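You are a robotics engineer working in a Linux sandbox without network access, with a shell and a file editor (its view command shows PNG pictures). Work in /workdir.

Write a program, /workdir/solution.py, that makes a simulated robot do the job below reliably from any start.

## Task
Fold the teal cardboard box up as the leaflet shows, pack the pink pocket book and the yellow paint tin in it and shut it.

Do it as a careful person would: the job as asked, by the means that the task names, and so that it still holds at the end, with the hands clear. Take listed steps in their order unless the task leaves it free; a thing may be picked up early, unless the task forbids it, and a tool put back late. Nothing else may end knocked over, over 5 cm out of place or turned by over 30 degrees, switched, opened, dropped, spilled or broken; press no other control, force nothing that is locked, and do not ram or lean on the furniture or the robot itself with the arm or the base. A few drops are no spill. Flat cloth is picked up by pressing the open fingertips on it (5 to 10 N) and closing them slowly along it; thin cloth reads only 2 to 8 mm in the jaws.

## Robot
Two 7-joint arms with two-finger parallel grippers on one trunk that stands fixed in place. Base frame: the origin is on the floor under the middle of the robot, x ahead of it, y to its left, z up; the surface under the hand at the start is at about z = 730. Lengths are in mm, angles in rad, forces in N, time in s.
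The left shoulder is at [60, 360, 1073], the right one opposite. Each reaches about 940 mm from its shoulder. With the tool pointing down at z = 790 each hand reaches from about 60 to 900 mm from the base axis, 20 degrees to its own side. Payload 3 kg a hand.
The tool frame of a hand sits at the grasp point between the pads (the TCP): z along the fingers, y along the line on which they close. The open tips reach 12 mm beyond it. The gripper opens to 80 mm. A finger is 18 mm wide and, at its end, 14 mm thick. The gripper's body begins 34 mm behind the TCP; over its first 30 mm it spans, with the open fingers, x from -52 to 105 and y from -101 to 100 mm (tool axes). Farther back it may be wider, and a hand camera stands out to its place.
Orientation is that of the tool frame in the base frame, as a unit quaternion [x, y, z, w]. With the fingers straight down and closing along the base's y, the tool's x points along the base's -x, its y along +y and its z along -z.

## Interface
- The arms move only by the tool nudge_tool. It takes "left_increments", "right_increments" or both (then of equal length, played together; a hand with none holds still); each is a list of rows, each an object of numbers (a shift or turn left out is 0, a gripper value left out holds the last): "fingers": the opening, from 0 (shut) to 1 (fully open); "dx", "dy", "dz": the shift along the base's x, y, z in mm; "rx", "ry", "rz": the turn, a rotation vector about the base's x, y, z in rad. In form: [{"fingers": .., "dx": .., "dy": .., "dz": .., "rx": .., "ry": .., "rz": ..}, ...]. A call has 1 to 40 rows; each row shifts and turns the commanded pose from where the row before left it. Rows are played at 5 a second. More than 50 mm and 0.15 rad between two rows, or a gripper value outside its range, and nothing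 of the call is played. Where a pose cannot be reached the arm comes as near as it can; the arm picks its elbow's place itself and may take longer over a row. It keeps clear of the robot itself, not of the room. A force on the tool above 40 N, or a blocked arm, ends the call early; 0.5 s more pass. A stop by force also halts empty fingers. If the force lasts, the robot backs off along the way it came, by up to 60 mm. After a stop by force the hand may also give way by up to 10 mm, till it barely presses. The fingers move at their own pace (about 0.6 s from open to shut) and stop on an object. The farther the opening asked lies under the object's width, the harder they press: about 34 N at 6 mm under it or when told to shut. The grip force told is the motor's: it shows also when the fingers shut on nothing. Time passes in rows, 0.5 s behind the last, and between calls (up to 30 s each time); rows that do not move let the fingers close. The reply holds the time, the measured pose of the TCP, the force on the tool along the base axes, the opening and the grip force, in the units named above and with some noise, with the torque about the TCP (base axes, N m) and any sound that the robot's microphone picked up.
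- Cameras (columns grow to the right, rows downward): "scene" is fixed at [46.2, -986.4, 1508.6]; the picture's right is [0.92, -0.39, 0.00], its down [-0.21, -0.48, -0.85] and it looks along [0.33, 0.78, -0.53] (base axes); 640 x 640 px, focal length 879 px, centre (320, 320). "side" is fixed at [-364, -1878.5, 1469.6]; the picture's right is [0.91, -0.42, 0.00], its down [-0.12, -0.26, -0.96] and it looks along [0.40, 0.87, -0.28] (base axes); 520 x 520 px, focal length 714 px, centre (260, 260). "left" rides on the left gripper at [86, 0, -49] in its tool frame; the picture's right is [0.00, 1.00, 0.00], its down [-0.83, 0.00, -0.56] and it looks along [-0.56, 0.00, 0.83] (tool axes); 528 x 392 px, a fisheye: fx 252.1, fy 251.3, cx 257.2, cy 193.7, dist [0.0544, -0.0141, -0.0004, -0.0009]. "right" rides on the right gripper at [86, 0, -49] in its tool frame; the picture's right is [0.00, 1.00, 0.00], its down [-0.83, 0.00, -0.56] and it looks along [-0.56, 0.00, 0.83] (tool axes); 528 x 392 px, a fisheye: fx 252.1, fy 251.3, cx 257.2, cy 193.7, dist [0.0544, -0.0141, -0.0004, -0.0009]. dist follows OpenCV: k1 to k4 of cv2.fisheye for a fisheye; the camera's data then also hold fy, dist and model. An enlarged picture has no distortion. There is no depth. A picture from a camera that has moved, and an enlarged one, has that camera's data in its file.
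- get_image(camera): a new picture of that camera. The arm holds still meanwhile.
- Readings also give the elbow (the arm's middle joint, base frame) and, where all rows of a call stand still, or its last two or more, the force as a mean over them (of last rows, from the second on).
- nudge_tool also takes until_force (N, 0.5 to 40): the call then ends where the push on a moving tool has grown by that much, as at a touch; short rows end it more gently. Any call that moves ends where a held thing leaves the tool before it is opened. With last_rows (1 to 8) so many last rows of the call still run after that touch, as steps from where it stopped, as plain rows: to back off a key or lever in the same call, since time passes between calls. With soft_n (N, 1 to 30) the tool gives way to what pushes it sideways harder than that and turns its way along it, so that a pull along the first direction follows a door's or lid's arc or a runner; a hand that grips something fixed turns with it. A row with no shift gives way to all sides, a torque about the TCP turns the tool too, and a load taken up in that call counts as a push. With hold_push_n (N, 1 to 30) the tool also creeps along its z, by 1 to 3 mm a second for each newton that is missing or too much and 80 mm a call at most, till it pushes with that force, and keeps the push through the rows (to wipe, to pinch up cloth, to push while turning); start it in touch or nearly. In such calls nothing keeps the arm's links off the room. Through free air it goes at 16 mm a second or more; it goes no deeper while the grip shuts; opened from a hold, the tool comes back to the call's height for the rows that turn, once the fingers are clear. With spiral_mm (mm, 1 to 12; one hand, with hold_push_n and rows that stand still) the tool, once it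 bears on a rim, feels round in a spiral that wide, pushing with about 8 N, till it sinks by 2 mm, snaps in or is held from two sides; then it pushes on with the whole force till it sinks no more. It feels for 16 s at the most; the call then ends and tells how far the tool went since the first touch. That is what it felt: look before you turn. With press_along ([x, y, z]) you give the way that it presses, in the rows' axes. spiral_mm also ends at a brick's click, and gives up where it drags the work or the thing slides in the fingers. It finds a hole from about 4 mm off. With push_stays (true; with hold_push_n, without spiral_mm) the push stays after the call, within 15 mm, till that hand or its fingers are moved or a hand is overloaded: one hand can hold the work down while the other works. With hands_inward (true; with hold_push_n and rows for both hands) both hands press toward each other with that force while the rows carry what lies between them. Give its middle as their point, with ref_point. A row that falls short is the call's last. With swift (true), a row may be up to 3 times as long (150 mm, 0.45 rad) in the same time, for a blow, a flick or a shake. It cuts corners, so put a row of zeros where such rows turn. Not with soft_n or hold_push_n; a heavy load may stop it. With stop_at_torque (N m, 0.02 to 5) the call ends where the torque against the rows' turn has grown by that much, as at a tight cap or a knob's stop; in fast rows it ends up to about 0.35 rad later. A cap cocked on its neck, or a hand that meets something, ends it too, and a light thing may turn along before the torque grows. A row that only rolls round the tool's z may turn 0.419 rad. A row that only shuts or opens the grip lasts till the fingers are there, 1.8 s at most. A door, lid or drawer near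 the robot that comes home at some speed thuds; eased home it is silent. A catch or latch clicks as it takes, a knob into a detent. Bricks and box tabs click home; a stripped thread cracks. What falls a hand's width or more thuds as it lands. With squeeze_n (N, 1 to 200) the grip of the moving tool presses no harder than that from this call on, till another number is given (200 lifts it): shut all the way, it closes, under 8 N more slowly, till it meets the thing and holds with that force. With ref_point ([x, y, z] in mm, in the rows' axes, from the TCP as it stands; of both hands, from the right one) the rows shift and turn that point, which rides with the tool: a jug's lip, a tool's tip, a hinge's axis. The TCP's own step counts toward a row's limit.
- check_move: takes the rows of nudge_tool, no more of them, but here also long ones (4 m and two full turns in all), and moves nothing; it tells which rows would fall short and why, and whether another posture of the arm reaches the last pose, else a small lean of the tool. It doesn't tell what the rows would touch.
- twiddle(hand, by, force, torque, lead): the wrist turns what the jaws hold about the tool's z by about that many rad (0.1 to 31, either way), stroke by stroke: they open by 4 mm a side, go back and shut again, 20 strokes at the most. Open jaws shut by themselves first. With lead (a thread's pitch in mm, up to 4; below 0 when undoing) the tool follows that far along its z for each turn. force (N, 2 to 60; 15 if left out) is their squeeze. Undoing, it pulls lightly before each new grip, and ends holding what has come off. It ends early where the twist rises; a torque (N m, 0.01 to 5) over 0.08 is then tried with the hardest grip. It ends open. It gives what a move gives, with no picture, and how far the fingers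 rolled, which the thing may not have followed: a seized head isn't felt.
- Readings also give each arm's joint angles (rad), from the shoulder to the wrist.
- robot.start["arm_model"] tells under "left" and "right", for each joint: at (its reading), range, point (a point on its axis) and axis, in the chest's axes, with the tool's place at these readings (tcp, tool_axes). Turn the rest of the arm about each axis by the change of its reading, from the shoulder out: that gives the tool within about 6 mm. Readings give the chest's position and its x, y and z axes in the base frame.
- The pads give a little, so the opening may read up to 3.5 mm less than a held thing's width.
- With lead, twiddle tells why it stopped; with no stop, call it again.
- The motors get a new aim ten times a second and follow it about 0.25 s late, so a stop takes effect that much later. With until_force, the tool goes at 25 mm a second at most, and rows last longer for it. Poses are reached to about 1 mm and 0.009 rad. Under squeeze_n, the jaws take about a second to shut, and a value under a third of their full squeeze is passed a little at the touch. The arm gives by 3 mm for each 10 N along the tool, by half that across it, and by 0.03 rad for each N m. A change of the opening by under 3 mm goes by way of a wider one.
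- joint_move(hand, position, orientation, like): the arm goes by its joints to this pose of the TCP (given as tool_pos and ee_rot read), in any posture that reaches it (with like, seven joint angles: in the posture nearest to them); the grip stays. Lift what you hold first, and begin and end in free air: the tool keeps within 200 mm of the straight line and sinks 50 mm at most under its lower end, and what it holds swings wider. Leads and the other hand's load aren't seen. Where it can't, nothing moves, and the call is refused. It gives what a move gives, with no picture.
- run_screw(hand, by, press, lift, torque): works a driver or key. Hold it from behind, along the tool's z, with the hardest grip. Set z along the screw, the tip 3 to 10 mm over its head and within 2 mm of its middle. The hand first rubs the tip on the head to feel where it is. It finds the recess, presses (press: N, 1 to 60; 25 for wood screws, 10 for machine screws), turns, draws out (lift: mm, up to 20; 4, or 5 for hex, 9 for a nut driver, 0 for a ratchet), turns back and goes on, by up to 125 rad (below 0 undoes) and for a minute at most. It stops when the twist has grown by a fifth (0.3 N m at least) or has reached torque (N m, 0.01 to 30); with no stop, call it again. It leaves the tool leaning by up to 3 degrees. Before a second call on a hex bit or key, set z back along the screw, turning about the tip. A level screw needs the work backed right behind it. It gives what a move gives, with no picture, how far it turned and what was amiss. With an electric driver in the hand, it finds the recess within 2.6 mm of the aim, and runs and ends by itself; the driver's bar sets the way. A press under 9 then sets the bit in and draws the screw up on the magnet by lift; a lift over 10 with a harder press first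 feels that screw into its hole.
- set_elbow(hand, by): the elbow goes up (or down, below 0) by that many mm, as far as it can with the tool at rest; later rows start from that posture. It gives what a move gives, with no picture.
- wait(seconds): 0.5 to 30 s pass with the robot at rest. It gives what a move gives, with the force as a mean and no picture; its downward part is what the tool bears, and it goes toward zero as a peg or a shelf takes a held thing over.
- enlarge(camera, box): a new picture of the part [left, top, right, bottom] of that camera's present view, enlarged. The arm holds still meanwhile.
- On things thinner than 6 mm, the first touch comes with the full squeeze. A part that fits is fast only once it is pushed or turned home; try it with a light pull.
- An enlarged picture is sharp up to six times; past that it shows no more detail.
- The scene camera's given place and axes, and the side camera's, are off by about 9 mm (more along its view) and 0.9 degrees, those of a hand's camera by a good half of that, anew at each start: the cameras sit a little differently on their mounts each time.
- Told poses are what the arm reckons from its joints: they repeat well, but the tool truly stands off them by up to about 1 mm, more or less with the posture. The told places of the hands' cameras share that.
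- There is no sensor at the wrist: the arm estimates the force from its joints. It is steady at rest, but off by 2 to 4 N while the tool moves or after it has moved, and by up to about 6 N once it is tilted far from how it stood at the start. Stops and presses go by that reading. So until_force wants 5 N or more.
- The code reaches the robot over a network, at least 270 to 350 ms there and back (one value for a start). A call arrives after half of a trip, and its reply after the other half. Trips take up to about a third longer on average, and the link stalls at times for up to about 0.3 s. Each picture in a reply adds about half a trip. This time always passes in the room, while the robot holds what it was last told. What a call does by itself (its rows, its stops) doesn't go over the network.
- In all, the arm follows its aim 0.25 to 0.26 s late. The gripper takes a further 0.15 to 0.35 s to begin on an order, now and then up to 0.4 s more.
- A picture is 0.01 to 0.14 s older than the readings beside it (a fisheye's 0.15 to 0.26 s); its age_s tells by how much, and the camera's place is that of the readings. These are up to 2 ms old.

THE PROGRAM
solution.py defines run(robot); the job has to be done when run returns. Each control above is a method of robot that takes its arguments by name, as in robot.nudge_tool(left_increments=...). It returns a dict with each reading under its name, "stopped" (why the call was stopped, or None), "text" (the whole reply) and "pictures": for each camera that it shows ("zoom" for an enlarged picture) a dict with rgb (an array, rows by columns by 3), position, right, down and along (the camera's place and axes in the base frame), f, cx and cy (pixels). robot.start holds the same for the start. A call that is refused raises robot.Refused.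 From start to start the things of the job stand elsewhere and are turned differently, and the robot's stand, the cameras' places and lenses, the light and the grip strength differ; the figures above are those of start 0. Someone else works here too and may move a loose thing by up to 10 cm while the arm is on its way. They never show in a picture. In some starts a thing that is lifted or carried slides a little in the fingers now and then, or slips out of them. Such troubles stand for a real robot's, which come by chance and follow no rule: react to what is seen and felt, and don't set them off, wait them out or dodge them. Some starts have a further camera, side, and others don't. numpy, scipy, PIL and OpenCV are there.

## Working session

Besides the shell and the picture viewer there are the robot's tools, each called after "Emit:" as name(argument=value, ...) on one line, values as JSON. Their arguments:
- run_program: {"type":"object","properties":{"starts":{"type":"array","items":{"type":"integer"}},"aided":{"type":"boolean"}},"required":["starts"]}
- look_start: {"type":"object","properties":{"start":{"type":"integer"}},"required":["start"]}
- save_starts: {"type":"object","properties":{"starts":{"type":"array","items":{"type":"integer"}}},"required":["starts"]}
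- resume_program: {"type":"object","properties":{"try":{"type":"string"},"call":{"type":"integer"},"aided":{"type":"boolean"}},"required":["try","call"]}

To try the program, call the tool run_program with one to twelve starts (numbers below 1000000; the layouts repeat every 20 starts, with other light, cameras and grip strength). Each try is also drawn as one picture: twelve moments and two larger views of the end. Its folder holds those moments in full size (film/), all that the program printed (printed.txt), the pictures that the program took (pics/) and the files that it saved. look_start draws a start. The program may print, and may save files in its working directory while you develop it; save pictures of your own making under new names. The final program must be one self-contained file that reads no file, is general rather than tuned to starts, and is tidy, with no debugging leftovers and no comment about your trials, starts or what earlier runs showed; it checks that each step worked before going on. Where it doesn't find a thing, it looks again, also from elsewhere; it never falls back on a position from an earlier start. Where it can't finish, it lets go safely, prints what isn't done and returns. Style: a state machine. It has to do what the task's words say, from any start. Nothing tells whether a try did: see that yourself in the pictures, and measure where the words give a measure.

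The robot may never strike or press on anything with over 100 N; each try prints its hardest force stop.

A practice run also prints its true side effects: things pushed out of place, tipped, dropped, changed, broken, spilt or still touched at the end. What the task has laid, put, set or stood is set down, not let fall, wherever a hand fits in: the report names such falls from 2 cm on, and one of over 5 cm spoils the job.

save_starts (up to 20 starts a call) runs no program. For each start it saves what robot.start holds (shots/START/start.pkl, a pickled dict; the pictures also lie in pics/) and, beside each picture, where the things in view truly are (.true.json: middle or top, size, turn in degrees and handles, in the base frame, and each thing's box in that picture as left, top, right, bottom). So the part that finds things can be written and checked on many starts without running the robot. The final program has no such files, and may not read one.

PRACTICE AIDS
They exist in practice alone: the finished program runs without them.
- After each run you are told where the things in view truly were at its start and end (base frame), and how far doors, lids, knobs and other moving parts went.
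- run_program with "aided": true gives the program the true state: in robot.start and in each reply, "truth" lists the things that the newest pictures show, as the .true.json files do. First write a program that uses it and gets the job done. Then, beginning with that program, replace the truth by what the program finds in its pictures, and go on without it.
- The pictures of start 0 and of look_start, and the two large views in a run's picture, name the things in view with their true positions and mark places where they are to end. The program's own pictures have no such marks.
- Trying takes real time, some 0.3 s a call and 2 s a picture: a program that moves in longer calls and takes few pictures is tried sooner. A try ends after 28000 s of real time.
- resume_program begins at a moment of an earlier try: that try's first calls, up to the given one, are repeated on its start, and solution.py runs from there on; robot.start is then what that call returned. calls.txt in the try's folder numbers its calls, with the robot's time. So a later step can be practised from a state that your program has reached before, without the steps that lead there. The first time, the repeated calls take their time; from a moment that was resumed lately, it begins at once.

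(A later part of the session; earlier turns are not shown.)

```bash
cd /workdir && cat p/f_fold.py p/g_pack.py
```

```text
# ---------------------------------------------------------------- folding

SIDE_X, WALL_Y, WALL_TOP = 81.5, 76.7, 51
SPRING_BACK = 0.62      # share of a crease's turn that stays

Lift = namedtuple('Lift', 'hand hinge length axes holder hold_at')
LIFTS = {
    ('side', NEAR): Lift(FRONT, (-SIDE_X, -28), 48, abreast(FRONT, 12, 5), Tip(abreast(BACK), 36), (46, 28)),
    ('side', FAR): Lift(BACK, (SIDE_X, 28), 48, abreast(BACK, 12, -5), Tip(abreast(FRONT), 36), (-46, -28)),
    'front': Lift(FRONT, (-42, -WALL_Y), 103.4, aim(180, -6, 4), Tip(aim(0, 6), 78), (14, 75)),
    ('wing', NEAR): Lift(BACK, (-77.5, 236), 39.5, abreast(BACK, 14, 5), Tip(abreast(FRONT, 12), 20), (55, 140)),
    ('wing', FAR): Lift(FRONT, (77.5, 182), 39.5, abreast(FRONT, 10, -6), Tip(abreast(BACK, 14), 40), (-10, 255)),
    'flap': Lift(BACK, (-30, 267.6), 40, aim(180, -6, -4), Tip(abreast(FRONT, 12), 40), (10, 138)),
}


class Crease:
    """A panel that turns up from the table, and the hand that works it with the outside of a finger."""

    def __init__(self, arms, panel):
        self.arms, self.lift = arms, LIFTS[panel]
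        self.hand, self.length = self.lift.hand, self.lift.length
        self.hinge, self.outward = vec(*self.lift.hinge, 0), -PANELS[panel].normals[0]
        self.tip = Tip(self.lift.axes, AJAR).flank(-self.outward)

    def at(self, out, up, step=FAST):
        return self.tip.at(self.hinge + out * self.outward + up * Z, step)

    def behind(self, angle, preload=0, step=FAST):
        """The finger holding the panel at that angle: against its rim, or on its face once past upright."""
        reach, overlap = (self.length - preload, 9) if angle < 87 else (self.length - 9, 0)
        up = reach * sin(angle) + CARD / 2 * (1 - cos(angle)) - overlap
        return self.at(reach * cos(angle) + CARD / 2 * sin(angle), max(2.5, up), step)

    def hover(self):
        return {self.hand: self.at(self.length + 5, 62), -self.hand: self.lift.holder.at((*self.lift.hold_at, 70))}

    def hold(self):
        self.arms.go({-self.hand: self.lift.holder.land((*self.lift.hold_at, CARD), 11)})

    def pick(self, top=50, preloads=(5, 5)):
        """Raise the flat panel by pressing on its cut edge and drawing the finger up along its arc."""
        arms, hand, length = self.arms, self.hand, self.length
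        arms.go({hand: self.tip.land(self.hinge + (length + 5) * self.outward, 2)})
        self.hinge[2] = arms.touch(hand, self.tip)[2]
        climb = max(0, 0.3 * (arms.frame.axes @ self.outward)[0])
        arms.go({hand: [self.at(length + 5, -0.2), self.at(length, -0.2, 2),
                        self.at(length - preloads[0], -0.2 - climb * preloads[0], 1.5)]})
        rim = (arms.touch(hand, self.tip) - self.hinge) @ self.outward
        self.hinge += (rim + 1 - length) * self.outward

        def arc(angle, preload):
            reach = length - preload
            return self.at(reach * cos(angle) + CARD / 2 * sin(angle) - 1,
                           reach * sin(angle) + CARD / 2 * (1 - cos(angle)) - climb * preload * cos(angle))

        arms.go({hand: [arc(angle, np.interp(angle, (2, top), preloads)) for angle in np.linspace(2, top, 13)]})
        lifted = (arms.measured(hand).place - arms.aimed(hand).place) @ self.outward > 1.3
        arms.go({hand: [arc(top * share, preloads[0] / 2) for share in (0.85, 0.7, 0.55)]
                 + [self.at(length + out, length * 0.35) for out in (1, 4)]})
        return lifted

    def fold(self, start, top, dwell):
        """Push the raised panel over to the top angle, let the crease set, and ease off."""
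        start = max(14, start - 6)
        self.arms.go({self.hand: [self.behind(start, -7), self.behind(start, 0, 3)]
                      + [self.behind(angle, np.interp(angle, (30, 75), (4, 0))) for angle in np.arange(start, top, 7)]
                      + [self.behind(top)]})
        if dwell:
            self.arms.wait(dwell)
        free = 0.42 * top - 8
        self.arms.go({self.hand: [self.behind(angle) for angle in np.linspace(top - 10, free, 8)]
                      + [self.at(self.length * cos(free) + 3, self.length + 14)]})


def wall_grip(hand, side, height, width, step=FAST):
    tip = Tip(abreast(hand, 12, 3 * side), width)
    return tip.at((side * (SIDE_X + 0.05 * height), 46 * hand, height), step)


def grip_wall(arms, hand, side):
    arms.go({hand: [wall_grip(hand, side, 16, 32, 15)] + [wall_grip(hand, side, 16, 0)] * 4})
    if not 0.5 < arms.measured(hand).width < 6:
        raise Trouble('the side wall is not between the fingers')


def ear_finger(side, end, angle, height=30, gap=0, step=FAST):
    along, across = vec(-side * sin(angle), end * cos(angle), 0), vec(side * cos(angle), end * sin(angle), 0)
    gap += CARD / 2 + 17 * abs(cos(angle)) + 9 * abs(sin(angle))
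    return Tip(abreast(end, 8), AJAR, MIDDLE).at(vec(83 * side, 73 * end, height) + 40 * along + gap * across, step)


def fold_ear(arms, side, end, top):
    def sweep(first, last, count):
        return [ear_finger(side, end, angle) for angle in np.linspace(first, last, count)]

    arms.go({end: [ear_finger(side, end, -15, 30, 8, 12)] + sweep(-10, 90, 9) + sweep(100, top, 7)
             + sweep(top, top, 14) + sweep(top - 15, 70, 6) + [ear_finger(side, end, 70, 62)]})


def roll_front(arms, crease, start):
    """Stand the front wall up, lead its inner part over the ears, and pinch the two together."""
    x, hinge_y, _ = crease.hinge
    length = crease.length

    def pad(y, z, width, roll=0, lean=-6, step=FAST):
        """The hand placed by the pad of the finger that ends up inside the box."""
        return Tip(aim(180, lean, roll), width).flank(Y, 0).at((x, y, z), step)

    def rising(angle, preload, step=FAST):
        reach = length - preload
        return pad(hinge_y - reach * cos(angle) - CARD / 2 * sin(angle) - 14, max(3, reach * sin(angle) - 11), 52,
                   step=step)

    def curling(angle, reach):
        bend = vec(hinge_y, WALL_TOP - CARD / 2) + 6.7 * vec(sin(angle / 2), cos(angle / 2))
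        return bend + reach * vec(sin(angle), cos(angle)) + CARD / 2 * vec(-cos(angle), sin(angle))

    start = np.clip(start - 4, 10, 60)
    arms.go({FRONT: [rising(start, -10)] * 4 + [rising(start, 0, 4)]
             + [rising(angle, np.interp(angle, (10, 60), (1, 4))) for angle in np.arange(start + 4, 91, 5)]})
    arms.go({FRONT: [pad(*(curling(angle, 40) - (14, 0)), 52) for angle in range(20, 91, 10)]
             + [pad(*curling(angle, 34), width, step=4)
                for angle, width in ((105, 54), (120, 48), (135, 38), (150, 28))]})
    arms.go({BACK: arms.rise(BACK, 75) + [arms.shifted(BACK, (120, 30, 70))]})
    arms.go({FRONT: [pad(-50, 16, 34, 4, 0, 3), pad(-53, 7, 32, 8, 0, 3)]})
    for width, roll in (27, 8), (23, 6.5), (19, 5), (15, 3), (11, 1), (7, 0), (3, -1), (0, -2):
        span = max(width, 9.7)
        pose = pad(-78 + span - 18 * sin(max(roll, 0)), 8, span, roll, 0)
        arms.go({FRONT: [pose._replace(width=width)] * 2})
    if arms.measured(FRONT).width > 13:
        raise Trouble('the inner wall is jammed')
    arms.go({FRONT: [pad(-68.3, 8, 9.7, 0, 0)._replace(width=0)]})


def latch_front(arms):
    """Press the doubled wall down till its tabs click into the floor."""
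    tip = Tip(aim(180), 0)
    arms.go({FRONT: [tip.at((0, -73, 75))] + tip.land((0, -73, WALL_TOP), 0) + [tip.at((0, -73, 43), 1)] * 3})


def wing_grip(angle, width, height=31, step=FAST):
    """The hand at the near wing, when the lid and the back wall have risen by that angle."""
    place = -76, WALL_Y + 153 * cos(angle) - height * sin(angle), \
        CARD / 2 + (153 + angle / 30) * sin(angle) + height * cos(angle)
    return Tip(aim(90, 3, -0.55 * angle), width, 3 * Z).at(place, step)


def lift_lid(arms):
    """Pull the flat lid up by its near wing, so that it stays off the table."""
    arms.go({BACK: [wing_grip(0, 26, step=15)] + [wing_grip(0, 0)] * 5}, squeeze_n=15)
    arms.go({BACK: [wing_grip(angle, 0) for angle in [*np.linspace(3, 62, 16), *np.linspace(56, 32, 5)]]
             + [wing_grip(32, 26)] * 4 + [wing_grip(32, 26, 79, 15)]})


def lid_finger(slope, reach, depth=0, step=FAST, lean=10, width=50, x=0):
    """The fingers on the outside of the lid, that far from its hinge, when the back wall stands."""
    place = x, WALL_Y - reach * cos(slope) + CARD / 2 * sin(slope), \
        WALL_TOP - CARD / 2 + reach * sin(slope) + CARD / 2 * cos(slope) - depth
    return Tip(abreast(BACK, lean), width, NOSE).at(place, step)


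def swing_lid(arms):
    """Push the raised lid from behind till the back wall stands and the lid slopes over the box."""
    tip = Tip(abreast(BACK, 3), 30, NOSE)

    def rising(angle, gap=0, step=FAST):
        return tip.at((34, WALL_Y + (192.4 + gap) * cos(angle), 191 * sin(angle) - 12.5), step)

    arms.go({BACK: [tip.at((34, 290, 150)), rising(14, 12), rising(14, 0, 5)]
             + [rising(angle) for angle in np.linspace(17, 90, 20)]
             + [lid_finger(slope, np.interp(slope, (30, 60), (105, 132)), lean=3, width=30, x=34)
                for slope in np.linspace(86, 40, 10)]
             + [lid_finger(40, 80, 0, 8), lid_finger(38, 45, 1, 8)]}, squeeze_n=200)


def tuck_flap(arms):
    """Lower the lid with one hand while the other bends the flap in past the front wall."""
    def nose(y, z, step=FAST):
        return Tip(abreast(FRONT, 10), 44, NOSE).at((0, y, z), step)

    arms.go({FRONT: [arms.shifted(FRONT, 12 * Z, 4), arms.shifted(FRONT, (0, -50, 14), 30)]})
    arms.go({BACK: [lid_finger(slope, 45, 1.5, 2) for slope in (32, 26, 21)], FRONT: [nose(-115, 64)]})
    arms.go({FRONT: [nose(-95, 64)] + [nose(y, z, 3) for y, z in ((-86, 63), (-78, 59), (-70, 56.5), (-64, 56))]})
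    arms.go({BACK: [lid_finger(14, 45, 3, 1.5), lid_finger(10, 45, 3.5, 1.5)]})
    arms.go({FRONT: [nose(-72, 56, 3), nose(-90, 60, 20)]})
    arms.go({BACK: [lid_finger(5, 45, 4, 1.5), lid_finger(0, 45, 4, 1.5)]})
    arms.go({FRONT: [nose(-80, 75), nose(-48, 70), nose(-48, 50, 3)]})
    arms.wait(15)
    arms.go({BACK: [arms.shifted(BACK, 12 * Z, 2), arms.shifted(BACK, (0, 50, 60))]})
    arms.go({FRONT: [arms.shifted(FRONT, 24 * Z, 2)]})


# ---------------------------------------------------------------- moving things about

GRIP_HEIGHT = 8         # of the fingertips over an item's underside
CARRY_HEIGHT = 62       # of an item's underside, over the walls
HAND_REACH = 115        # from the TCP to the ends of the gripper's body
SHOULDER = vec(60, 360)
CLING = 0.94            # share of the fingertips' way that the card follows
SLOTS = {BOOK: -31, TIN: 42}        # where each item lies in the box, along y
LANDINGS = {BOOK: -12, TIN: 42}     # where it is set down, with room for the fingers
SIDEWAYS = aim(270)
WORK_AREAS = (((-180, -140), (180, 275)), ((-90, -220), (90, 317)),
              ((-80, -282), (-32, 0)), ((-54, 0), (-6, 358)))


def leeway(table, side):
    """The range of x in which the box leaves room for a finger at its edge on that side."""
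    return (table.near + 138 if side == NEAR else -np.inf,
            table.leaflet[:, 0].min(initial=np.inf) - 213 if side == FAR else np.inf)


def work_pose(box, table, side=0, aside=None):
    """The box as it is to lie: square to the robot, with room on that side, and that far toward the FRONT hand."""
    least, most = leeway(table, NEAR)[0], leeway(table, FAR)[1]
    x = min(np.clip(470, least + 12, least + 90), max(most - 12, (least + most) / 2))
    x = np.clip(x, *(vec(*leeway(table, side)) + (5, -5)))
    y = -box.mirror * (aside or np.interp(x, (390, 470), (15, 35))) - 12
    return box.changed({'x': x, 'y': y, 'yaw': box['yaw'] - wrap(box['yaw'], 180)})


def distance(box, other):
    return np.linalg.norm(box.corners() - other.corners(), axis=1).max()


def dragging(pose, pivot, shift, angle):
    """The way of a hand that moves with a thing, which shifts and turns about its pivot."""
    count = 1 + int(np.hypot(np.linalg.norm(shift) / 2.2, angle / 0.8))
    return [pose._replace(place=pivot + share * shift + turn(Z, share * angle) @ (pose.place - pivot),
                          axes=turn(Z, share * angle) @ pose.axes, step=FAST)
            for share in [*np.linspace(0, 1, count + 1), 1]]


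def in_the_way(item, spot, box):
    points = box.from_base(footprint(item, spot))[:, :2]
    return any(np.all((points > low) & (points < high), 1).any() for low, high in WORK_AREAS)


def in_box(spot, box):
    return np.all(np.abs(box.from_base(spot.place)[:2]) < 65)


def slot(item, box):
    return Spot(box.to_base(vec(0, SLOTS[item], CARD)), box['yaw'], True)


def in_slot(item, spot, box):
    x, y, _ = box.from_base(footprint(item, spot)).T
    return spot.whole and np.abs(x).max() < 69 and np.abs(y - SLOTS[item]).max() < item.width / 2 + 5


def gap(points, others):
    return cdist(points[:, :2], others[:, :2]).min(initial=np.inf)


def reach(place):
    """How far a place lies from under the left shoulder."""
    return np.linalg.norm(place[:2] - SHOULDER)


def graspable(item, spot, box, table, neighbour, spare=0):
    """Whether the hand has room to take the item; neighbour covers the other item."""
    across = turn(Z, spot.yaw)[:, 1]
    fingers = spot.place + np.outer((item.width / 2 + vec(8, 22, 8, 22)) * (1, 1, -1, -1), across)
    above = spot.place + 1000 * Z
    return (spot.place[1] < table.left - HAND_REACH - spare and reach(spot.place) > 305 + spare
            and gap(spot.place[None], table.leaflet) > 80 + spare
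            and gap(fingers, neighbour) > 13 + spare
            and box.cast(above, (fingers - above) / 1000)[0].min() > 993)


def free_spot(item, spot, box, table, neighbour):
    """The nearest place on the table to which the item can slide, to lie handy and out of the way."""
    shifts = lattice(np.arange(-200, 201, 10), np.arange(-200, 201, 10)).reshape(-1, 3)
    covered = footprint(item, spot)
    room = min(10, gap(covered, neighbour))
    for shift in sorted(shifts, key=np.linalg.norm):
        goal = spot._replace(place=spot.place + shift)
        if (goal.place[0] > table.near + 70 and graspable(item, goal, box, table, neighbour, 12)
                and not in_the_way(item._replace(length=item.length + 20, width=item.width + 20), goal, box)
                and all(gap(covered + share * shift, neighbour) >= room for share in np.linspace(0.2, 1, 5))):
            return goal
    raise Trouble(f'there is no free place for the {item.name}')


def bearing(place, yaw):
    """The bearing of the left hand's camera along that line which its wrist can take there."""
    least = 100 + np.degrees(np.arctan2(*(place[:2] - SHOULDER)[::-1]))
    return least + (yaw - least) % 180


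def holds(arms, hand, item):
    return not arms.aimed(hand).width and abs(arms.measured(hand).width - item.width + 1) < 6


def set_down(arms, hand, item, tip, place):
    """Lower the held item till it stands on something, and let go of it."""
    place = vec(*place) + GRIP_HEIGHT * Z
    arms.go({hand: [tip.at(place + 12 * Z, 5), tip.at(place - 4 * Z, 2)]}, until_force=7)
    if holds(arms, hand, item) and arms.touch(hand, tip)[2] > place[2] + 13:
        raise Trouble(f'the {item.name} met something on its way down')
    arms.go({hand: [arms.shifted(hand, 0, width=item.width + 6)] * 4 + arms.rise(hand, 80, item.width + 6)})
```

```bash
cd /workdir && cat p/c_view.py p/d_room.py; cat build.py dev.py ed.py
```

```text
# ---------------------------------------------------------------- pictures

class View:
    """A picture of a hand camera, with the hand's pose and the correction of the camera's mount."""

    def __init__(self, arm, picture, hand, mount):
        self.arm, self.picture, self.hand = arm, picture, hand
        self.rgb = cv2.GaussianBlur(picture['rgb'].astype(np.float32), (0, 0), 0.6)
        red, green, blue = np.moveaxis(self.rgb, -1, 0)
        self.cyan = (green + blue) / 2 - 0.76 * red
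        self.teal = ((np.minimum(green, blue) > 1.4 * red + 4)
                     & (blue > 0.7 * green) & (green > 0.7 * blue))
        self.remount(mount)

    def remount(self, mount):
        told = np.stack([self.picture[key] for key in ('right', 'down', 'along')], 1)
        self.eye = self.picture['position'] + told @ mount[:3]
        self.axes = told @ cv2.Rodrigues(np.radians(mount[3:]))[0]

    def project(self, points):
        local = (points - self.eye) @ self.axes
        radius = np.hypot(local[..., 0], local[..., 1]) + 1e-9
        angle = np.minimum(np.arctan2(radius, local[..., 2]), 1.5)
        bent = angle * np.polyval([*self.picture['dist'][::-1], 1], angle ** 2)
        centre = vec(self.picture['cx'], self.picture['cy']) - 0.5
        focal = vec(self.picture['f'], self.picture['fy'])
        return local[..., :2] * (bent / radius)[..., None] * focal + centre

    def sees(self, points, margin=4):
        """Which points lie in the picture and are not behind the camera's own hand."""
        rays = points - self.eye
        pixels = self.project(points)
        seen = np.all((pixels > 4) & (pixels < vec(*self.teal.shape[::-1]) - 5), -1)
        seen &= rays @ self.axes[:, 2] > cos(59) * np.linalg.norm(rays, axis=-1)
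        eye, rays = (self.eye - self.hand.place) @ self.hand.axes, rays @ self.hand.axes
        for plane in (10, -10):
            reach = (plane - eye[0]) / np.minimum(rays[..., 0], -1e-6)
            across = np.abs(eye[1] + reach * rays[..., 1]) - self.hand.width / 2
            along = eye[2] + reach * rays[..., 2]
            finger = (along < 13 + margin) & (across > -margin) & (across < 20 + margin - along / 3)
            seen &= ~(finger | (along < -28))
        return seen

    def sample(self, image, pixels):
        return map_coordinates(image.astype(np.float32), [pixels[..., 1], pixels[..., 0]],
                               order=1, mode='nearest')

    def colours(self, points):
        pixels = self.project(points)
        return np.stack([self.sample(self.rgb[..., i], pixels) for i in range(3)])


class Outline:
    """Points on the rims of the box's teal faces in one view, and the edges found near them."""

    def __init__(self, view, box, reach):
        self.view = view
        frames = box.frames()
        owner, flat, outward = [], [], []
        for index, (name, panel) in enumerate(PANELS.items()):
            axes, shift = frames[name]
            for face in (-1, 1):
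                owner += [index] * len(panel.rim)
                flat.append(panel.rim + face * CARD / 2 * Z)
                outward.append(np.cross(panel.rim_normals, Z) @ axes.T)
        self.owner, self.flat = np.array(owner), np.concatenate(flat)
        points = self.points(frames)
        rays = points - view.eye
        aside = np.cross(rays, np.concatenate(outward))
        aside *= 0.5 / np.linalg.norm(aside, axis=1, keepdims=True)
        depths, teals = zip(*(box.cast(view.eye, rays + way * aside) for way in (1, -1)))
        aside *= np.where(teals[0], -1, 1)[:, None]
        keep = (teals[0] != teals[1]) & (np.minimum(*depths) > 0.97) & view.sees(points)
        pixels = view.project(points)
        normals = view.project(points + aside) - pixels
        scale = np.linalg.norm(normals, axis=1, keepdims=True) + 1e-9
        keep &= ~box.cast(view.eye, rays + aside / scale * 1.8)[1]
        keep &= box.cast(view.eye, rays - aside / scale * 2.5)[1]
        self.expected = self.owner[keep]
        self.normals = (normals / scale)[keep]
        self.targets, found = self.search(pixels[keep], self.normals, reach)
        self.owner, self.flat = self.owner[keep][found], self.flat[keep][found]
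        self.normals, self.targets = self.normals[found], self.targets[found]

    def search(self, pixels, normals, reach):
        """Where along each normal the teal falls off most sharply, and whether it does at all."""
        steps = np.arange(-reach - 2, reach + 2.1, 0.5)
        cyan = self.view.sample(self.view.cyan, pixels[:, None] + steps[:, None] * normals[:, None])
        teal = self.view.sample(self.view.teal, pixels[:, None] + steps[:, None] * normals[:, None])
        fall = cyan[:, 2:-4] - cyan[:, 4:-2]
        before, middle, after = fall[:, :-2], fall[:, 1:-1], fall[:, 2:]
        share = 1 - np.maximum(np.minimum(cyan[:, 6:-2], cyan[:, 8:]), 0) / np.maximum(cyan[:, :-8], 1)
        edge = (middle >= before) & (middle > after) & (teal[:, :-8] > 0.5) & (share > 0.4)
        best = np.argmax(edge * (share + 1 - 0.4 * np.abs(steps[4:-4]) / reach), 1)
        at = np.arange(len(pixels)), best
        peak = 0.25 * (after[at] - before[at]) / (2 * middle[at] - before[at] - after[at] + 1e-9)
        return pixels + (steps[4:-4][best] + peak)[:, None] * normals, edge[at]

    def points(self, frames):
        axes, shifts = (np.array([frames[name][i] for name in PANELS]) for i in (0, 1))
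        return np.einsum('nij,nj->ni', axes[self.owner], self.flat) + shifts[self.owner]

    def errors(self, frames):
        return np.sum((self.view.project(self.points(frames)) - self.targets) * self.normals, 1)


MOUNT_DOUBT = vec(6, 6, 6, 0.5, 0.5, 0.5)
POSE_DOUBT = {'x': 20, 'y': 20, 'yaw': 10}


def fit_box(views, box, doubt, mounts=None, reaches=(12, 7, 4, 2)):
    """Fit the entries of the box named in doubt, and the cameras' mounts if they are given.

    Gives the box and the share of its expected outline that the pictures bear out.
    """
    names, arms = list(doubt), list(mounts or ())
    prior = np.r_[[box[name] for name in names], np.zeros(len(MOUNT_DOUBT) * len(arms))]
    spread = np.r_[list(doubt.values()), np.tile(MOUNT_DOUBT, len(arms))]
    values = np.concatenate([prior[:len(names)]] + [mounts[arm] for arm in arms])

    def adopt(values):
        if arms:
            mounts.update(zip(arms, values[len(names):].reshape(len(arms), -1)))
            for view in views:
                view.remount(mounts[view.arm])
        return box.changed(zip(names, values))

    def misfit(values, outlines, scale):
        frames = adopt(values).frames()
        errors = np.concatenate([outline.errors(frames) for outline in outlines]) / scale
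        return np.r_[np.sign(errors) * np.sqrt(np.log1p(errors ** 2)) * scale, (values - prior) / spread]

    for reach in reaches:
        outlines = [Outline(view, adopt(values), reach) for view in views]
        values = least_squares(misfit, values, x_scale=spread, args=(outlines, reach / 4),
                               max_nfev=12, xtol=1e-6, ftol=1e-4).x
    box = adopt(values)
    agreed = sum(np.sum(np.abs(outline.errors(box.frames())) < 1.2) for outline in outlines)
    return box, agreed / max(30, sum(len(outline.expected) for outline in outlines))


def likeliest(views, boxes):
    """The box whose outline the pictures bear out best."""
    def support(box):
        outlines = [Outline(view, box, 3) for view in views]
        return sum(len(outline.owner) - 0.5 * len(outline.expected) for outline in outlines)
    return max(boxes, key=support)


# ---------------------------------------------------------------- things on the table

CELL = 3
Table = namedtuple('Table', 'near right left leaflet')
Item = namedtuple('Item', 'name length width height colour')
Spot = namedtuple('Spot', 'place yaw whole')


def pink(red, green, blue):
    return (green < 0.75 * red - 3) & (blue > 1.02 * green)


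def yellow(red, green, blue):
    return (blue < 0.52 * green - 3) & (green > 0.78 * red) & (green < 1.1 * red)


BOOK = Item('pocket book', 110, 54, 21, pink)
TIN = Item('paint tin', 100, 48, 19, yellow)


def lattice(xs, ys, z=0):
    return np.stack(np.meshgrid(xs, ys, [z], indexing='ij'), -1)[:, :, 0]


GRID = lattice(np.arange(120, 1020, CELL), np.arange(-420, 660, CELL), TABLE_Z)


def largest_patch(mask, operation, size):
    mask = cv2.morphologyEx(mask.astype(np.uint8), operation, np.ones((size, size), np.uint8))
    _, labels = cv2.connectedComponents(mask)
    return labels == 1 + np.argmax(np.bincount(labels.ravel(), minlength=2)[1:])


def search_box(views, box, yaws):
    """Rough pose of the box, by matching its footprint to a map of the table; or None."""
    points = GRID + CARD * Z
    votes = sum(view.sees(points) * (2 * view.sample(view.teal, view.project(points)) - 1)
                for view in views)
    half = 320 // CELL
    votes = np.pad(np.clip(votes, -1, 1), half).astype(np.float32)
    best, found = 0.6, None
    for yaw in yaws:
        frames = box.changed({'x': 0, 'y': 0, 'yaw': yaw}).frames()
        shape = np.zeros((2 * half + 1, 2 * half + 1), np.float32)
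        for name, panel in PANELS.items():
            corners = (panel.corners @ frames[name][0].T + frames[name][1])[:, 1::-1] / CELL + half
            cv2.fillConvexPoly(shape, np.round(corners).astype(np.int32), 1)
        _, score, _, (column, row) = cv2.minMaxLoc(cv2.matchTemplate(votes, shape, cv2.TM_CCORR))
        if score / shape.sum() > best:
            best = score / shape.sum()
            found = box.changed({'x': GRID[row, column, 0], 'y': GRID[row, column, 1], 'yaw': yaw})
    return found


def span(share, places):
    """The ends of the stretch over which most of the map shows the table."""
    total = np.cumsum(share - 0.75)
    last = np.argmax(total - np.minimum.accumulate(total))
    return places[np.argmin(total[:last + 1])] + CELL, places[last]


def survey_table(views):
    """The table's edges, and points along the foot of the leaflet that stands on it; or None."""
    bare, covered, paper = np.zeros((3, *GRID.shape[:2]), bool)
    for view in views:
        red, green, blue = (cv2.GaussianBlur(part, (0, 0), 1) + 1 for part in view.colours(GRID))
        tint, seen = np.log(np.stack([green / red, blue / green], -1)), view.sees(GRID)
        wood = seen & np.all(np.abs(tint - (-0.07, -0.35)) < (0.13, 0.17), -1)
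        if wood.any():
            tint -= np.median(tint[wood], 0)
            bare |= seen & np.all(np.abs(tint) < (0.05, 0.12), -1)
            covered |= seen & (np.all(tint > (0.25, 0.15), -1) | pink(red, green, blue) | yellow(red, green, blue))
            paper |= seen & np.all(np.abs(tint - (0.12, 0.32)) < (0.12, 0.16), -1)
    xs, ys = GRID[:, 0, 0], GRID[0, :, 1]
    top = largest_patch(bare | covered, cv2.MORPH_CLOSE, 5)
    near, _ = span(top[:, np.abs(ys - 100) < 350].mean(1), xs)
    right, left = span(top[np.abs(xs - near - 150) <= 150].mean(0), ys)
    if left - right < 600:
        return None
    paper &= ~bare & (xs[:, None] > near + 250) & (ys > right) & (ys < left - 60)
    paper = largest_patch(paper, cv2.MORPH_OPEN, 3)
    columns = np.flatnonzero(paper.any(0))
    foot = GRID[paper.argmax(0)[columns], columns]
    return Table(near, right, left, foot[foot[:, 0] < foot[:, 0].min(initial=np.inf) + 110])


def locate(view, item, table, level=0):
    """Where the item lies on a surface at that height, and whether all its top shows; or None."""
    def patch(points, gap):
        mask = item.colour(*view.colours(points)) & view.sees(points, margin=0)
        mask &= (points[..., 0] > table.near - 30) & (points[..., 1] > table.right + 10)
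        return points[largest_patch(mask, cv2.MORPH_CLOSE, gap)]

    rough = patch(GRID + (level + item.height) * Z, 5)
    if len(rough) * CELL ** 2 < 0.15 * item.length * item.width:
        return None
    fine = patch(rough.mean(0) + lattice(np.arange(-90, 90), np.arange(-90, 90)), 15)
    middle, size, yaw = cv2.minAreaRect(fine[:, :2].astype(np.float32))
    if size[0] < size[1]:
        size, yaw = size[::-1], yaw + 90
    place, axes = vec(*middle, TABLE_Z + level), turn(Z, yaw)[:, :2]
    true_size = vec(item.length, item.width)
    excess, eye = size - true_size, (view.eye - place) @ axes
    flanks = np.sign(eye) * (np.abs(eye) > true_size / 2) * np.maximum(excess, 0)
    return Spot(place - axes @ flanks / 2, yaw, bool(np.all((excess > -7) & (excess < 16))))


def footprint(item, spot, margin=0):
    """Points that cover the item where it lies."""
    length, width = item.length / 2 + margin, item.width / 2 + margin
    points = lattice(np.linspace(-length, length, 9), np.linspace(-width, width, 5))
    return spot.place + points.reshape(-1, 3) @ turn(Z, spot.yaw).T
"""build.py [final] [from=RUN:CALL] [until=STATE,..] [limit=n] [x=file]"""
import sys,glob,pickle,base64
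o=dict(a.split('=') if '=' in a else (a,1) for a in sys.argv[1:])
s=''.join(open(f).read() for f in sorted(glob.glob('/workdir/p/*.py')))
if 'final' not in o:
    saved=None;n=0
    if 'from' in o:
        d,n=o['from'].split(':');n=int(n);f=open(glob.glob('/workdir/runs/%s*'%d if '_' not in d else '/workdir/runs/'+d)[0]+'/states.pkl','rb')
        try:
            while True:
                k,st=pickle.load(f)
                if k==n: saved=base64.b64encode(pickle.dumps(st)).decode()
        except EOFError: pass
        assert saved
    s+='\nSAVED=%r\nN0=%d\nUNTIL=%r\nLIMIT=%s\n'%(saved,n,o.get('until','').split(','),o.get('limit',9))+open('/workdir/dev.py').read()
    if 'x' in o: s+=open('/workdir/src/%s.py'%o['x']).read()
open('/workdir/solution.py','w').write(s);compile(s,'solution.py','exec')


# ================================================================ development harness
import pickle,base64,time,traceback,builtins
np.set_printoptions(precision=1,suppress=True,linewidth=220)
LOG=open('log.txt','w');TRACE=open('trace.pkl','wb');STATES=open('states.pkl','wb')
def log(*a): builtins.print(*a,file=LOG,flush=True)
def print(*a): log('!!',*a)
def short(n): return n[:2] if isinstance(n,str) else n[0][0]+''.join('NF'[(n[1]+1)//2])+(''.join('fb'[(n[2]+1)//2]) if len(n)>2 else '')
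def truebox(T):
    T={k.replace('teal cardboard box','').strip() or 'box':v for k,v in T.items()}
    if 'box' not in T: return None
    b=T['box'];M={'left side':(-81.5,0),'right side':(81.5,0),'front wall':(0,-76.6),'back wall':(0,76.7)}
    if abs(T.get('back wall',{}).get('now',9))<2:
        M['lid']=(0,124.6)
        if abs(T.get('lid',{}).get('now',9))<2: M['lid flap']=(0,267.6)
    if abs(T.get('front wall',{}).get('now',9))<1: M['wall top']=(0,-124.6);M['inner wall']=(0,-131.3)
    a=np.array([0j]+[complex(*M[k]) for k in M if k in T]);q=np.array([complex(*b['centre'][:2])]+[complex(*T[k]['pivot'][:2]) for k in M if k in T])
    e=np.sum((q-q.mean())*np.conj(a-a.mean()))+3000*np.exp(1j*np.radians(b['yaw']));e/=abs(e);o=q.mean()-e*a.mean()
    st={'x':o.real,'y':o.imag,'yaw':np.degrees(np.angle(e))};m=1 if e.real>0 else -1
    N={'front wall':'front','wall top':'top','inner wall':'inner','back wall':'back','lid':'lid','lid flap':'flap'}
    for w,s in(('left',-m),('right',m)): N.update({w+' side':('side',s),w+' front ear':('ear',s,-1),w+' back ear':('ear',s,1),w+' lid wing':('wing',s)})
    for k,n in N.items():
        if k in T: st[n]=T[k]['now']
    st['tilt']=b['tilt'];st['z']=b['centre'][2]-731
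    return st
class Halt(BaseException): pass
class Spy:
    def __init__(s,robot):
        s.robot=robot;s.start=robot.start;s.Refused=robot.Refused;s.n=N0;s.T={};s.tb={};s.shown={};s.job=None;s.note(robot.start)
    def note(s,r):
        T={t['name']:t for t in r.get('truth',[])};s.T.update(T);s.tb.update(truebox(T) or {})
    def __getattr__(s,name):
        def call(**k):
            r=getattr(s.robot,name)(**k);s.n+=1;s.note(r);A=s.job.arms
            pickle.dump((name,k,{**{a:b for a,b in r.items() if a!='pictures'},'n':s.n}),TRACE);TRACE.flush()
            if name in('nudge_tool','wait','set_elbow','joint_move'):
                A.readings.update(r);o='  %d'%s.n
                for h in(FRONT,BACK):
                    if k.get('hand')==A.arm(h): o+=' JM %s %s dq %.2f t%.0f'%(k['hand'],vec(*r[k['hand']+'_joint angles']),np.abs(vec(*k['like'])-r[k['hand']+'_joint angles']).max(),r['clock'])
                    if A.arm(h)+'_increments' in k or np.abs(A.force(h)).max()>5:
                        o+=' %s%s e%s F%s w%.0f'%('fb'[h>0],np.round(A.measured(h).place).astype(int),A.measured(h).place-A.aimed(h).place,np.round(A.force(h)).astype(int),A.measured(h).width)
                ch={n:v for n,v in s.tb.items() if abs(v-s.shown.get(n,0))>.9};s.shown.update(ch)
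                ex=[l for l in r['text'].split('\n') if not l.startswith(('left_','right_','left joints','right joints','clock','chest','head','stops so','hardest','taken'))]
                log(re.sub(r'\[ +','[',re.sub(r'(?<=\S)  +',' ',o)),'|',*['%s=%.0f'%(short(n),v) for n,v in ch.items()],*['## '+l[:170] for l in ex if l])
            return r
        return call
def plain(o):
    if isinstance(o,Item): return ('@item',o.name)
    if isinstance(o,State): return ('@state',o.name)
    if isinstance(o,Box): return ('@box',o.state)
    if isinstance(o,tuple) and hasattr(o,'_fields'): return ('@nt',type(o).__name__,tuple(map(plain,o)))
    if isinstance(o,dict): return type(o)({plain(k):plain(v) for k,v in o.items()})
    if isinstance(o,(list,tuple,set)): return type(o)(map(plain,o))
    return o
def unplain(o):
    if isinstance(o,tuple) and o and isinstance(o[0],str) and o[0][0]=='@':
        return {'@item':lambda:BOOK if o[1]==BOOK.name else TIN,'@state':lambda:State[o[1]],'@box':lambda:Box(o[1]),'@nt':lambda:globals()[o[1]](*map(unplain,o[2]))}[o[0]]()
    if isinstance(o,dict): return type(o)({unplain(k):unplain(v) for k,v in o.items()})
    if isinstance(o,(list,tuple,set)): return type(o)(map(unplain,o))
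    return o
_fit=fit_box
def fit_box(views,box,doubt,*a,**k):
    t=time.process_time();b,share=_fit(views,box,doubt,*a,**k)
    log('    fit %d share %.2f moved %.1f (%.1fs)'%(len(doubt),share,distance(b,box),time.process_time()-t));return b,share
def snap(job,tag,cam='scene',at=(0,0,20),half=150):
    from PIL import Image
    A=job.arms;c=A.call('get_image',camera=cam)['pictures'][cam];d=job.box.to_base(vec(*at))-c['position'];z=d@c['along']
    k=half*c['f']/z;W=c['rgb'].shape[1];u=np.clip(d@c['right']/z*c['f']+c['cx'],k,W-k);v=np.clip(d@c['down']/z*c['f']+c['cy'],k,W-k)
    Image.fromarray(A.call('enlarge',camera=cam,box=[int(u-k),int(v-k),int(u+k),int(v+k)])['pictures']['zoom']['rgb']).save('s%03d_%s.png'%(A.robot.n,tag))
def run(robot):
    global JOB
    spy=Spy(robot);step=Step(State.SURVEY)
    if SAVED:
        step,J,A=unplain(pickle.loads(base64.b64decode(SAVED)));spy.start={**A['readings'],**robot.start}
    JOB=job=spy.job=Job(spy)
    if SAVED: vars(job).update(J);vars(job.arms).update(A);job.attempts[step]-=1
    def wrapped(state):
        f=getattr(job,state.name.lower())
        def g(*a):
            A={k:v for k,v in vars(job.arms).items() if k!='robot'};A['readings']={k:v for k,v in A['readings'].items() if k not in('pictures','truth')}
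            pickle.dump((spy.n,plain((Step(state,a),{k:v for k,v in vars(job).items() if k!='arms' and not callable(v)},A))),STATES);STATES.flush()
            log('== %d t=%.0f %s %s'%(spy.n,job.arms.readings['clock'],state.name,[getattr(x,'name',x) for x in a] or ''))
            if state.name in UNTIL or (state.name not in('INSPECT','FIND') and job.attempts[Step(state,a)]>LIMIT+2*(state.name in('SIDE','SLIDE','PLACE'))): raise Halt
            r=f(*a);b=job.box
            if state.name in('INSPECT','SURVEY'):
                T=spy.tb
                log('   seen',*['%s=%.1f'%(short(n),v)+('(%+.1f)'%wrap(v-T[n]) if n in T and abs(wrap(v-T[n]))>(.6 if n in('x','y','yaw') else 1.5) else '') for n,v in b.state.items() if v or abs(T.get(n,0))>2],'elb',np.round(vec(*job.arms.readings['left_elbow'])[1]),np.round(vec(*job.arms.readings['right_elbow'])[1]))
                if state.name=='SURVEY': log('   table',vec(*job.table[:3]),'foot',job.table.leaflet[:,0].min(initial=999),'goal',work_pose(b,job.table).origin,[(s and (s.place[:2],round(s.yaw),s.whole)) for s in job.spots.values()])
            if state.name=='FIND':
                s=job.spots[a[0]];t=spy.T.get({BOOK:'pink ',TIN:'yellow '}[a[0]]+a[0].name)
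                log('   spot',s.place,'in box',b.from_base(s.place),'yaw %.1f'%wrap(s.yaw-b['yaw'],180),t and ('err',s.place[:2]-t['centre'][:2],round(wrap(s.yaw-t['yaw'],180),1),t['tilt']))
            return r
        setattr(job,state.name.lower(),g)
    for state in State:
        if state is not State.DONE: wrapped(state)
    try:
        if 'experiment' in globals(): experiment(job)
        else: job.run(step)
    except Halt: log('halted')
    except Exception: log(traceback.format_exc())
def sub(f,a,b):
    f='/workdir/'+f;s=open(f).read();assert s.count(a)==1,(f,a,s.count(a));open(f,'w').write(s.replace(a,b))
def between(f,a,b,new):
    f='/workdir/'+f;s=open(f).read();assert s.count(a)==1,(f,a,s.count(a));i=s.index(a);j=s.index(b,i+len(a)) if b else len(s);open(f,'w').write(s[:i]+new+s[j:])
A,B,C,D,E,F,G,H=['p/%s.py'%n for n in 'a_head b_box c_view d_room e_arms f_fold g_pack h_job'.split()]
```

```bash
cd /workdir && cat mock.py ml.py opt.py opts.py; cat s.sh c.sh; ls runs | tail -8
```

```text
"""dry run of the job with ideal perception: Python errors, reach and arm gaps. mock.py x0 mirror [gap]"""
import sys,os,pickle,glob,numpy as np
sys.path.insert(0,'/workdir')
import kin,clear
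from scipy.spatial.transform import Rotation as Rot
for f in sorted(glob.glob('/workdir/p/*.py')): exec(compile(open(f).read(),f,'exec'))
near,foot=map(float,sys.argv[1].split('/'));x0=near+160;mir=int(sys.argv[2]);GAP=float(sys.argv[3]) if len(sys.argv)>3 else 12
st=pickle.load(open('/workdir/shots/16/start.pkl','rb'))
WALL=float(os.environ.get('WALL',545))
class R:
    class Refused(Exception): pass
    def __init__(s): s.start=st;s.s={k:v for k,v in st.items() if k!='pictures'};s.s.update(text='',stopped=None);s.t=0;s.n=0;s.out=[]
    def nudge_tool(s,**k):
        n=max(len(k.get(h+'_increments',[])) for h in('left','right'));best=(999,);s.n+=1;bad=set()
        for i in range(n):
            for h in('left','right'):
                if h+'_increments' not in k: continue
                w=k[h+'_increments'][i];d=[w[a] for a in('dx','dy','dz')];r=[w[a] for a in('rx','ry','rz')]
                assert np.linalg.norm(d)<50 and np.linalg.norm(r)<.15
                s.s[h+'_tool_pos']=np.array(s.s[h+'_tool_pos'])+d
                Q=Rot.from_rotvec(r)*Rot.from_quat(s.s[h+'_ee_rot']);s.s[h+'_ee_rot']=Q.as_quat()
                s.s[h+'_width']=80*w['fingers'] or s.shut
                s.s[h+'_joint angles'],e=kin.ik(h,s.s[h+'_joint angles'],s.s[h+'_tool_pos'],Q.as_matrix())
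                if e>1e-3:
                    q=s.s[h+'_joint angles'];s.s[h+'_joint angles'],e=kin.ik(h,q,s.s[h+'_tool_pos'],Q.as_matrix(),W=1.*(np.minimum(q-kin.LO,kin.HI-q)>1e-3))
                if e>2e-3: bad.add(h)
                if h=='left' and (i%3==2 or i==n-1) and clear.cloud(h,s.s[h+'_joint angles'],80)[0][:,1::2].sum(1).max()>WALL: bad.add('elbow');s.ymax=max(getattr(s,'ymax',0),clear.cloud(h,s.s[h+'_joint angles'],80)[0][:,1::2].sum(1).max())
            if i%3==2 or i==n-1: best=min(best,clear.gap(s.s['left_joint angles'],s.s['left_width'],s.s['right_joint angles'],s.s['right_width'])+(i+1,n))
        if bad: s.out.append('c%d %s unreachable'%(s.n,bad))
        if best[0]<GAP and not {best[1],best[2]}<={'body','block'}: s.out.append('c%d %.0f %s/%s @%d/%d'%(s.n,*best))
        s.t+=.9+.2*n
        return dict(s.s)
    def joint_move(s,hand,position,orientation,like):
        h=hand;s.s[h+'_tool_pos']=np.array(position);s.s[h+'_ee_rot']=orientation;s.t+=2
        s.s[h+'_joint angles'],e=kin.ik(h,like,position,Rot.from_quat(orientation).as_matrix())
        if e>2e-3 or np.abs(s.s[h+'_joint angles']-like).max()>.2: s.out.append('JM %s bad'%h)
        g=clear.gap(s.s['left_joint angles'],s.s['left_width'],s.s['right_joint angles'],s.s['right_width'])
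        if g[0]<max(GAP,12) and GAP>-99: s.out.append('JM %s %.0f %s/%s'%(h,*g))
        if os.environ.get('V'): s.out.append('%s%s'%(h[0],np.round(like,1)))
        return dict(s.s)
    def wait(s,seconds): s.t+=seconds;return dict(s.s)
r=R();r.prev='';job=Job(r);r.shut=3
job.box=Box({'x':x0+30,'y':0,'yaw':20 if mir>0 else 160});job.table=Table(near,-310,542,np.array([[foot,y,730] for y in range(-150,200,10)]))
job.spots={BOOK:Spot(vec(x0-20,465,730),-47,True),TIN:Spot(vec(x0+110,350,730),100,True)}
Arms.view=lambda s,h:None
def fit_box(views,box,*a,**k): return box,1
def likeliest(v,b): return b[0]
def locate(v,item,*a): return job.spots[item]
def search_box(v,b,y): return b
_p=Crease.pick;Crease.pick=lambda s,**k:_p(s,**k) or True
if os.environ.get('LAY'):
    import json;T={}
    for f in glob.glob('/workdir/shots/%s/pics/*.true.json'%os.environ['LAY']):
        d=json.load(open(f));T.update({t['name']:t for t in (d if isinstance(d,list) else d.get('things',d))})
    job.spots={i:Spot(vec(*T[n]['centre'][:2],730),T[n]['yaw'],True) for i,n in((BOOK,'pink pocket book'),(TIN,'yellow paint tin'))}
    b=T['teal cardboard box'];job.box=Box({'x':b['centre'][0],'y':b['centre'][1],'yaw':b['yaw']})
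if os.environ.get('NOPACK'):
    job.packed={BOOK,TIN};job.spots={i:slot(i,job.box) for i in job.packed};in_the_way=lambda *a:False;in_box=lambda *a:True
def wrapped(state):
    f=getattr(job,state.name.lower())
    def g(*a):
        r.n=0;r.out=[];r.shut=a[0].width if state.name=='CARRY' else 3
        if state.name=='LATCH': job.arms.clicks=2
        o=f(*a)
        if getattr(r,'ymax',0): r.out.append('Y%.0f'%r.ymax);r.ymax=0
        nm='I'+r.prev if state.name=='INSPECT' else state.name;r.prev=state.name
        if r.out: print(nm,[getattr(x,'name',x) for x in a],'; '.join(r.out))
        return o
    setattr(job,state.name.lower(),g)
for state in State:
    if state is not State.DONE: wrapped(state)
job.run();print('%.0f s'%r.t,sum(job.attempts.values()),'steps')
import sys,os,re,subprocess
from concurrent.futures import ThreadPoolExecutor as T
NF={0:(237,600),1:(290,675),2:(380,750),3:(270,636),4:(380,750),5:(360,730),6:(260,624),7:(192,660),8:(320,700),9:(400,780),10:(265,624),11:(320,680),12:(240,572),13:(426,801),14:(222,561),15:(300,700),16:(333,687),17:(420,790),18:(235,600),19:(420,800)}
def f(s):
    t=subprocess.run(['python3','/workdir/mock.py','%d/%d'%NF[s],'1','0'],env={**os.environ,'LAY':str(s),'WALL':os.environ.get('WALL','520'),'OMP_NUM_THREADS':'1'},capture_output=True,text=True);o=[]
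    for l in (t.stdout+t.stderr).split('\n'):
        if 'Error' in l or 'Not done' in l or 'File' in l or 'Could' in l: o.append(l)
        m=re.match(r'([A-Z]+) \[(.*?)\] (.*)',l)
        if m:
            g=[int(x) for x in re.findall(r' (-?\d+) \w+/',m[3])]
            o.append(m[1][:4]+''.join('-+'[x[0]!='-'] for x in m[2].split(', ') if x in('1','-1'))+(':%d'%min(g) if g else '')+''.join(re.findall(r'Y\d+',l)).lower()+('U' if re.search("'(left|right)'|bad",l) else ''))
    return '%d %s'%(s,' '.join(o))
for r in T(2).map(f,list(map(int,sys.argv[1:])) or range(20)): print(r[:300])
"""for one layout: per step, margins against the splays of the two arms -> tmp/opt_N.pkl"""
import sys,os
LAY=int(sys.argv[1]);ONLY=sys.argv[2] if len(sys.argv)>2 else None
exec(open('/workdir/ml.py').read().split('def f')[0].split('\n')[2])
os.environ['LAY']=str(LAY);os.environ['NOPACK']='1';sys.argv=['','%d/%d'%NF[LAY],'1','-999']
src=open('/workdir/mock.py').read();exec(src[:src.index('def wrapped')])
from scipy.spatial.distance import cdist as cd
PATH=[];STEPS=[]
def nudge(**k):
    s=r;n=max(len(k.get(h+'_increments',[])) for h in('left','right'))
    for i in range(n):
        for h in('left','right'):
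            if h+'_increments' not in k: continue
            w=k[h+'_increments'][i];s.s[h+'_tool_pos']=np.array(s.s[h+'_tool_pos'])+[w[a] for a in('dx','dy','dz')]
            s.s[h+'_ee_rot']=(Rot.from_rotvec([w[a] for a in('rx','ry','rz')])*Rot.from_quat(s.s[h+'_ee_rot'])).as_quat();s.s[h+'_width']=80*w['fingers'] or s.shut
        if not PATH or i==n-1 or max(np.linalg.norm(np.subtract(s.s[h+'_tool_pos'],PATH[-1][h+'_tool_pos']))+150*np.linalg.norm(np.subtract(s.s[h+'_ee_rot'],PATH[-1][h+'_ee_rot'])) for h in('left','right'))>22: PATH.append(dict(s.s))
    return dict(s.s)
r.nudge_tool=nudge;Arms.splay=lambda *a:None
def wrapped(state):
    f=getattr(job,state.name.lower())
    def g(*a):
        global PATH
        if state.name not in('INSPECT','SURVEY'): PATH=[dict(r.s)];STEPS.append((state.name+(''.join('-+'[x>0] for x in a[:1]) if state.name=='EAR' else ''),PATH))
        if state.name=='LATCH': job.arms.clicks=2
        return f(*a)
    setattr(job,state.name.lower(),g)
for state in State:
    if state is not State.DONE: wrapped(state)
import io,contextlib
with contextlib.redirect_stdout(io.StringIO()): job.run()
def pose(s,h): return np.array(s[h+'_tool_pos']),Rot.from_quat(s[h+'_ee_rot']).as_matrix()
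K=np.array([n in('fore','bulge','l6','wrist','pilot') for n in clear.cloud('left',np.zeros(7),0)[1]])
GR=[14,22,30,38,46,54];OUT=[]
def track(h,t,P):
    p,R=pose(P[0],h);q=posture(st['arm_model'][h],Pose(p-1073*Z,R),t);C=[];e=0;m=9
    for s in P:
        q,e2=kin.ik(h,q,*pose(s,h),it=10)
        if e2>1e-3: q,e2=kin.ik(h,q,*pose(s,h),W=1.*(np.minimum(q-kin.LO,kin.HI-q)>1e-3),it=15)
        e=max(e,e2);m=min(m,np.minimum(q-kin.LO,kin.HI-q).min());C.append(clear.cloud(h,q,s[h+'_width'])[0])
    c=np.concatenate(C)
    room=535-(c[:,1]+c[:,3]).max() if h=='left' else (c[:,1]-c[:,3])[c[:,0]+c[:,3]*.5>near+200].min(initial=0)+345
    return C,room,-1 if e>2e-3 else m
def gp(a,b): return min((cd(a[K,:3],b[:,:3])-a[K,3:]-b[:,3]).min(),(cd(a[~K,:3],b[K,:3])-a[~K,3:]-b[K,3]).min())
for name,P in STEPS:
    if ONLY and name not in ONLY.split(','): continue
    L=[track('left',g,P) for g in GR];Rr=[track('right',g,P) for g in GR]
    OUT.append((name,np.array([[min(map(gp,l[0],x[0])) for x in Rr] for l in L]),*[np.array([x[i] for x in S]) for S in(L,Rr) for i in(1,2)]))
pickle.dump(OUT,open('/workdir/tmp/opt_%d.pkl'%LAY,'wb'))
import pickle,numpy as np,sys
for tag,S in(('lid left',(14,12,6,16,13)),('lid right',(0,3,2,19))):
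    D={}
    for s in S:
        for n,*v in pickle.load(open('/workdir/tmp/opt_%d.pkl'%s,'rb')): D.setdefault(n,[]).append(v)
    print('##',tag);GR=[14,22,30,38,46,54]
    for n,V in D.items():
        g,lr,lm,rr,rm=[np.min([v[i] for v in V],0) for i in range(5)]
        sc=np.minimum(g,np.minimum(np.minimum(lr,200*lm+5)[:,None],np.minimum(rr,200*rm+5)[None]))
        o=np.dstack(np.unravel_index(np.argsort(-sc.ravel(),kind='stable'),sc.shape))[0][:6]
        i,j=o[0];print('%-6s'%n,*['%d/%d:%.0f'%(GR[i],GR[j],sc[i,j]) for i,j in o],' best: gap %.0f wall %.0f shelf %.0f lim %.2f %.2f'%(g[i,j],lr[i],rr[j],lm[i],rm[j]))
#!/bin/bash
# s.sh RUNGLOB [fromcall] : summary of the logs
cd /workdir; for d in runs/$1*; do echo "#### $d $(tail -1 $d/calls.txt)"; grep -E '^==|^!!|##|^   (seen|table|spot)|^halted|Error|^  File' $d/log.txt | grep -v '^==.*INSPECT' | python3 -c "
import sys,re
last={};n=0;N=int('${2:-0}')
for l in sys.stdin:
    l=l.rstrip()
    if l.startswith('=='): n=int(l.split()[1])
    if l.startswith('   seen'):
        o=[]
        for k,v,e in re.findall(r'(\w+)=(-?[\d.]+)(\([^)]*\))?',l):
            if e and abs(float(e[1:-1]))<(2.2 if k in('x','y') else 1 if k=='ya' else 3): e=''
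            if e or abs(float(v)-last.get(k,0))>2.5: o.append('%s=%.0f%s'%(k,float(v),e));last[k]=float(v)
        if n>=N: print(' >',*o,end='')
    elif n<N: pass
    elif l.startswith('=='): print(' | '+re.sub(r' t=\d+|[][,\x27]','',l[3:]).strip(),end='')
    elif '##' in l: print('\n   ',l.split()[0],l[l.index('##'):][:110].replace(' (the readings are from after the stop)','').replace('the force on the tool passed its limit ',''),end='')
    else: print('\n'+l[:(60 if 'table' in l[:9] else 150)],end='')
print()"; done
#!/bin/bash
# c.sh RUN from to : the log between two calls
cd /workdir; awk -v a=$2 -v b=$3 '/^  [0-9]/{n=$1} n>=a && n<=b' runs/$1/log.txt | cut -c1-${W:-230}
066_start12
066_start13
066_start16
067_start16
068_start0
068_start16
069_start0
069_start16
```

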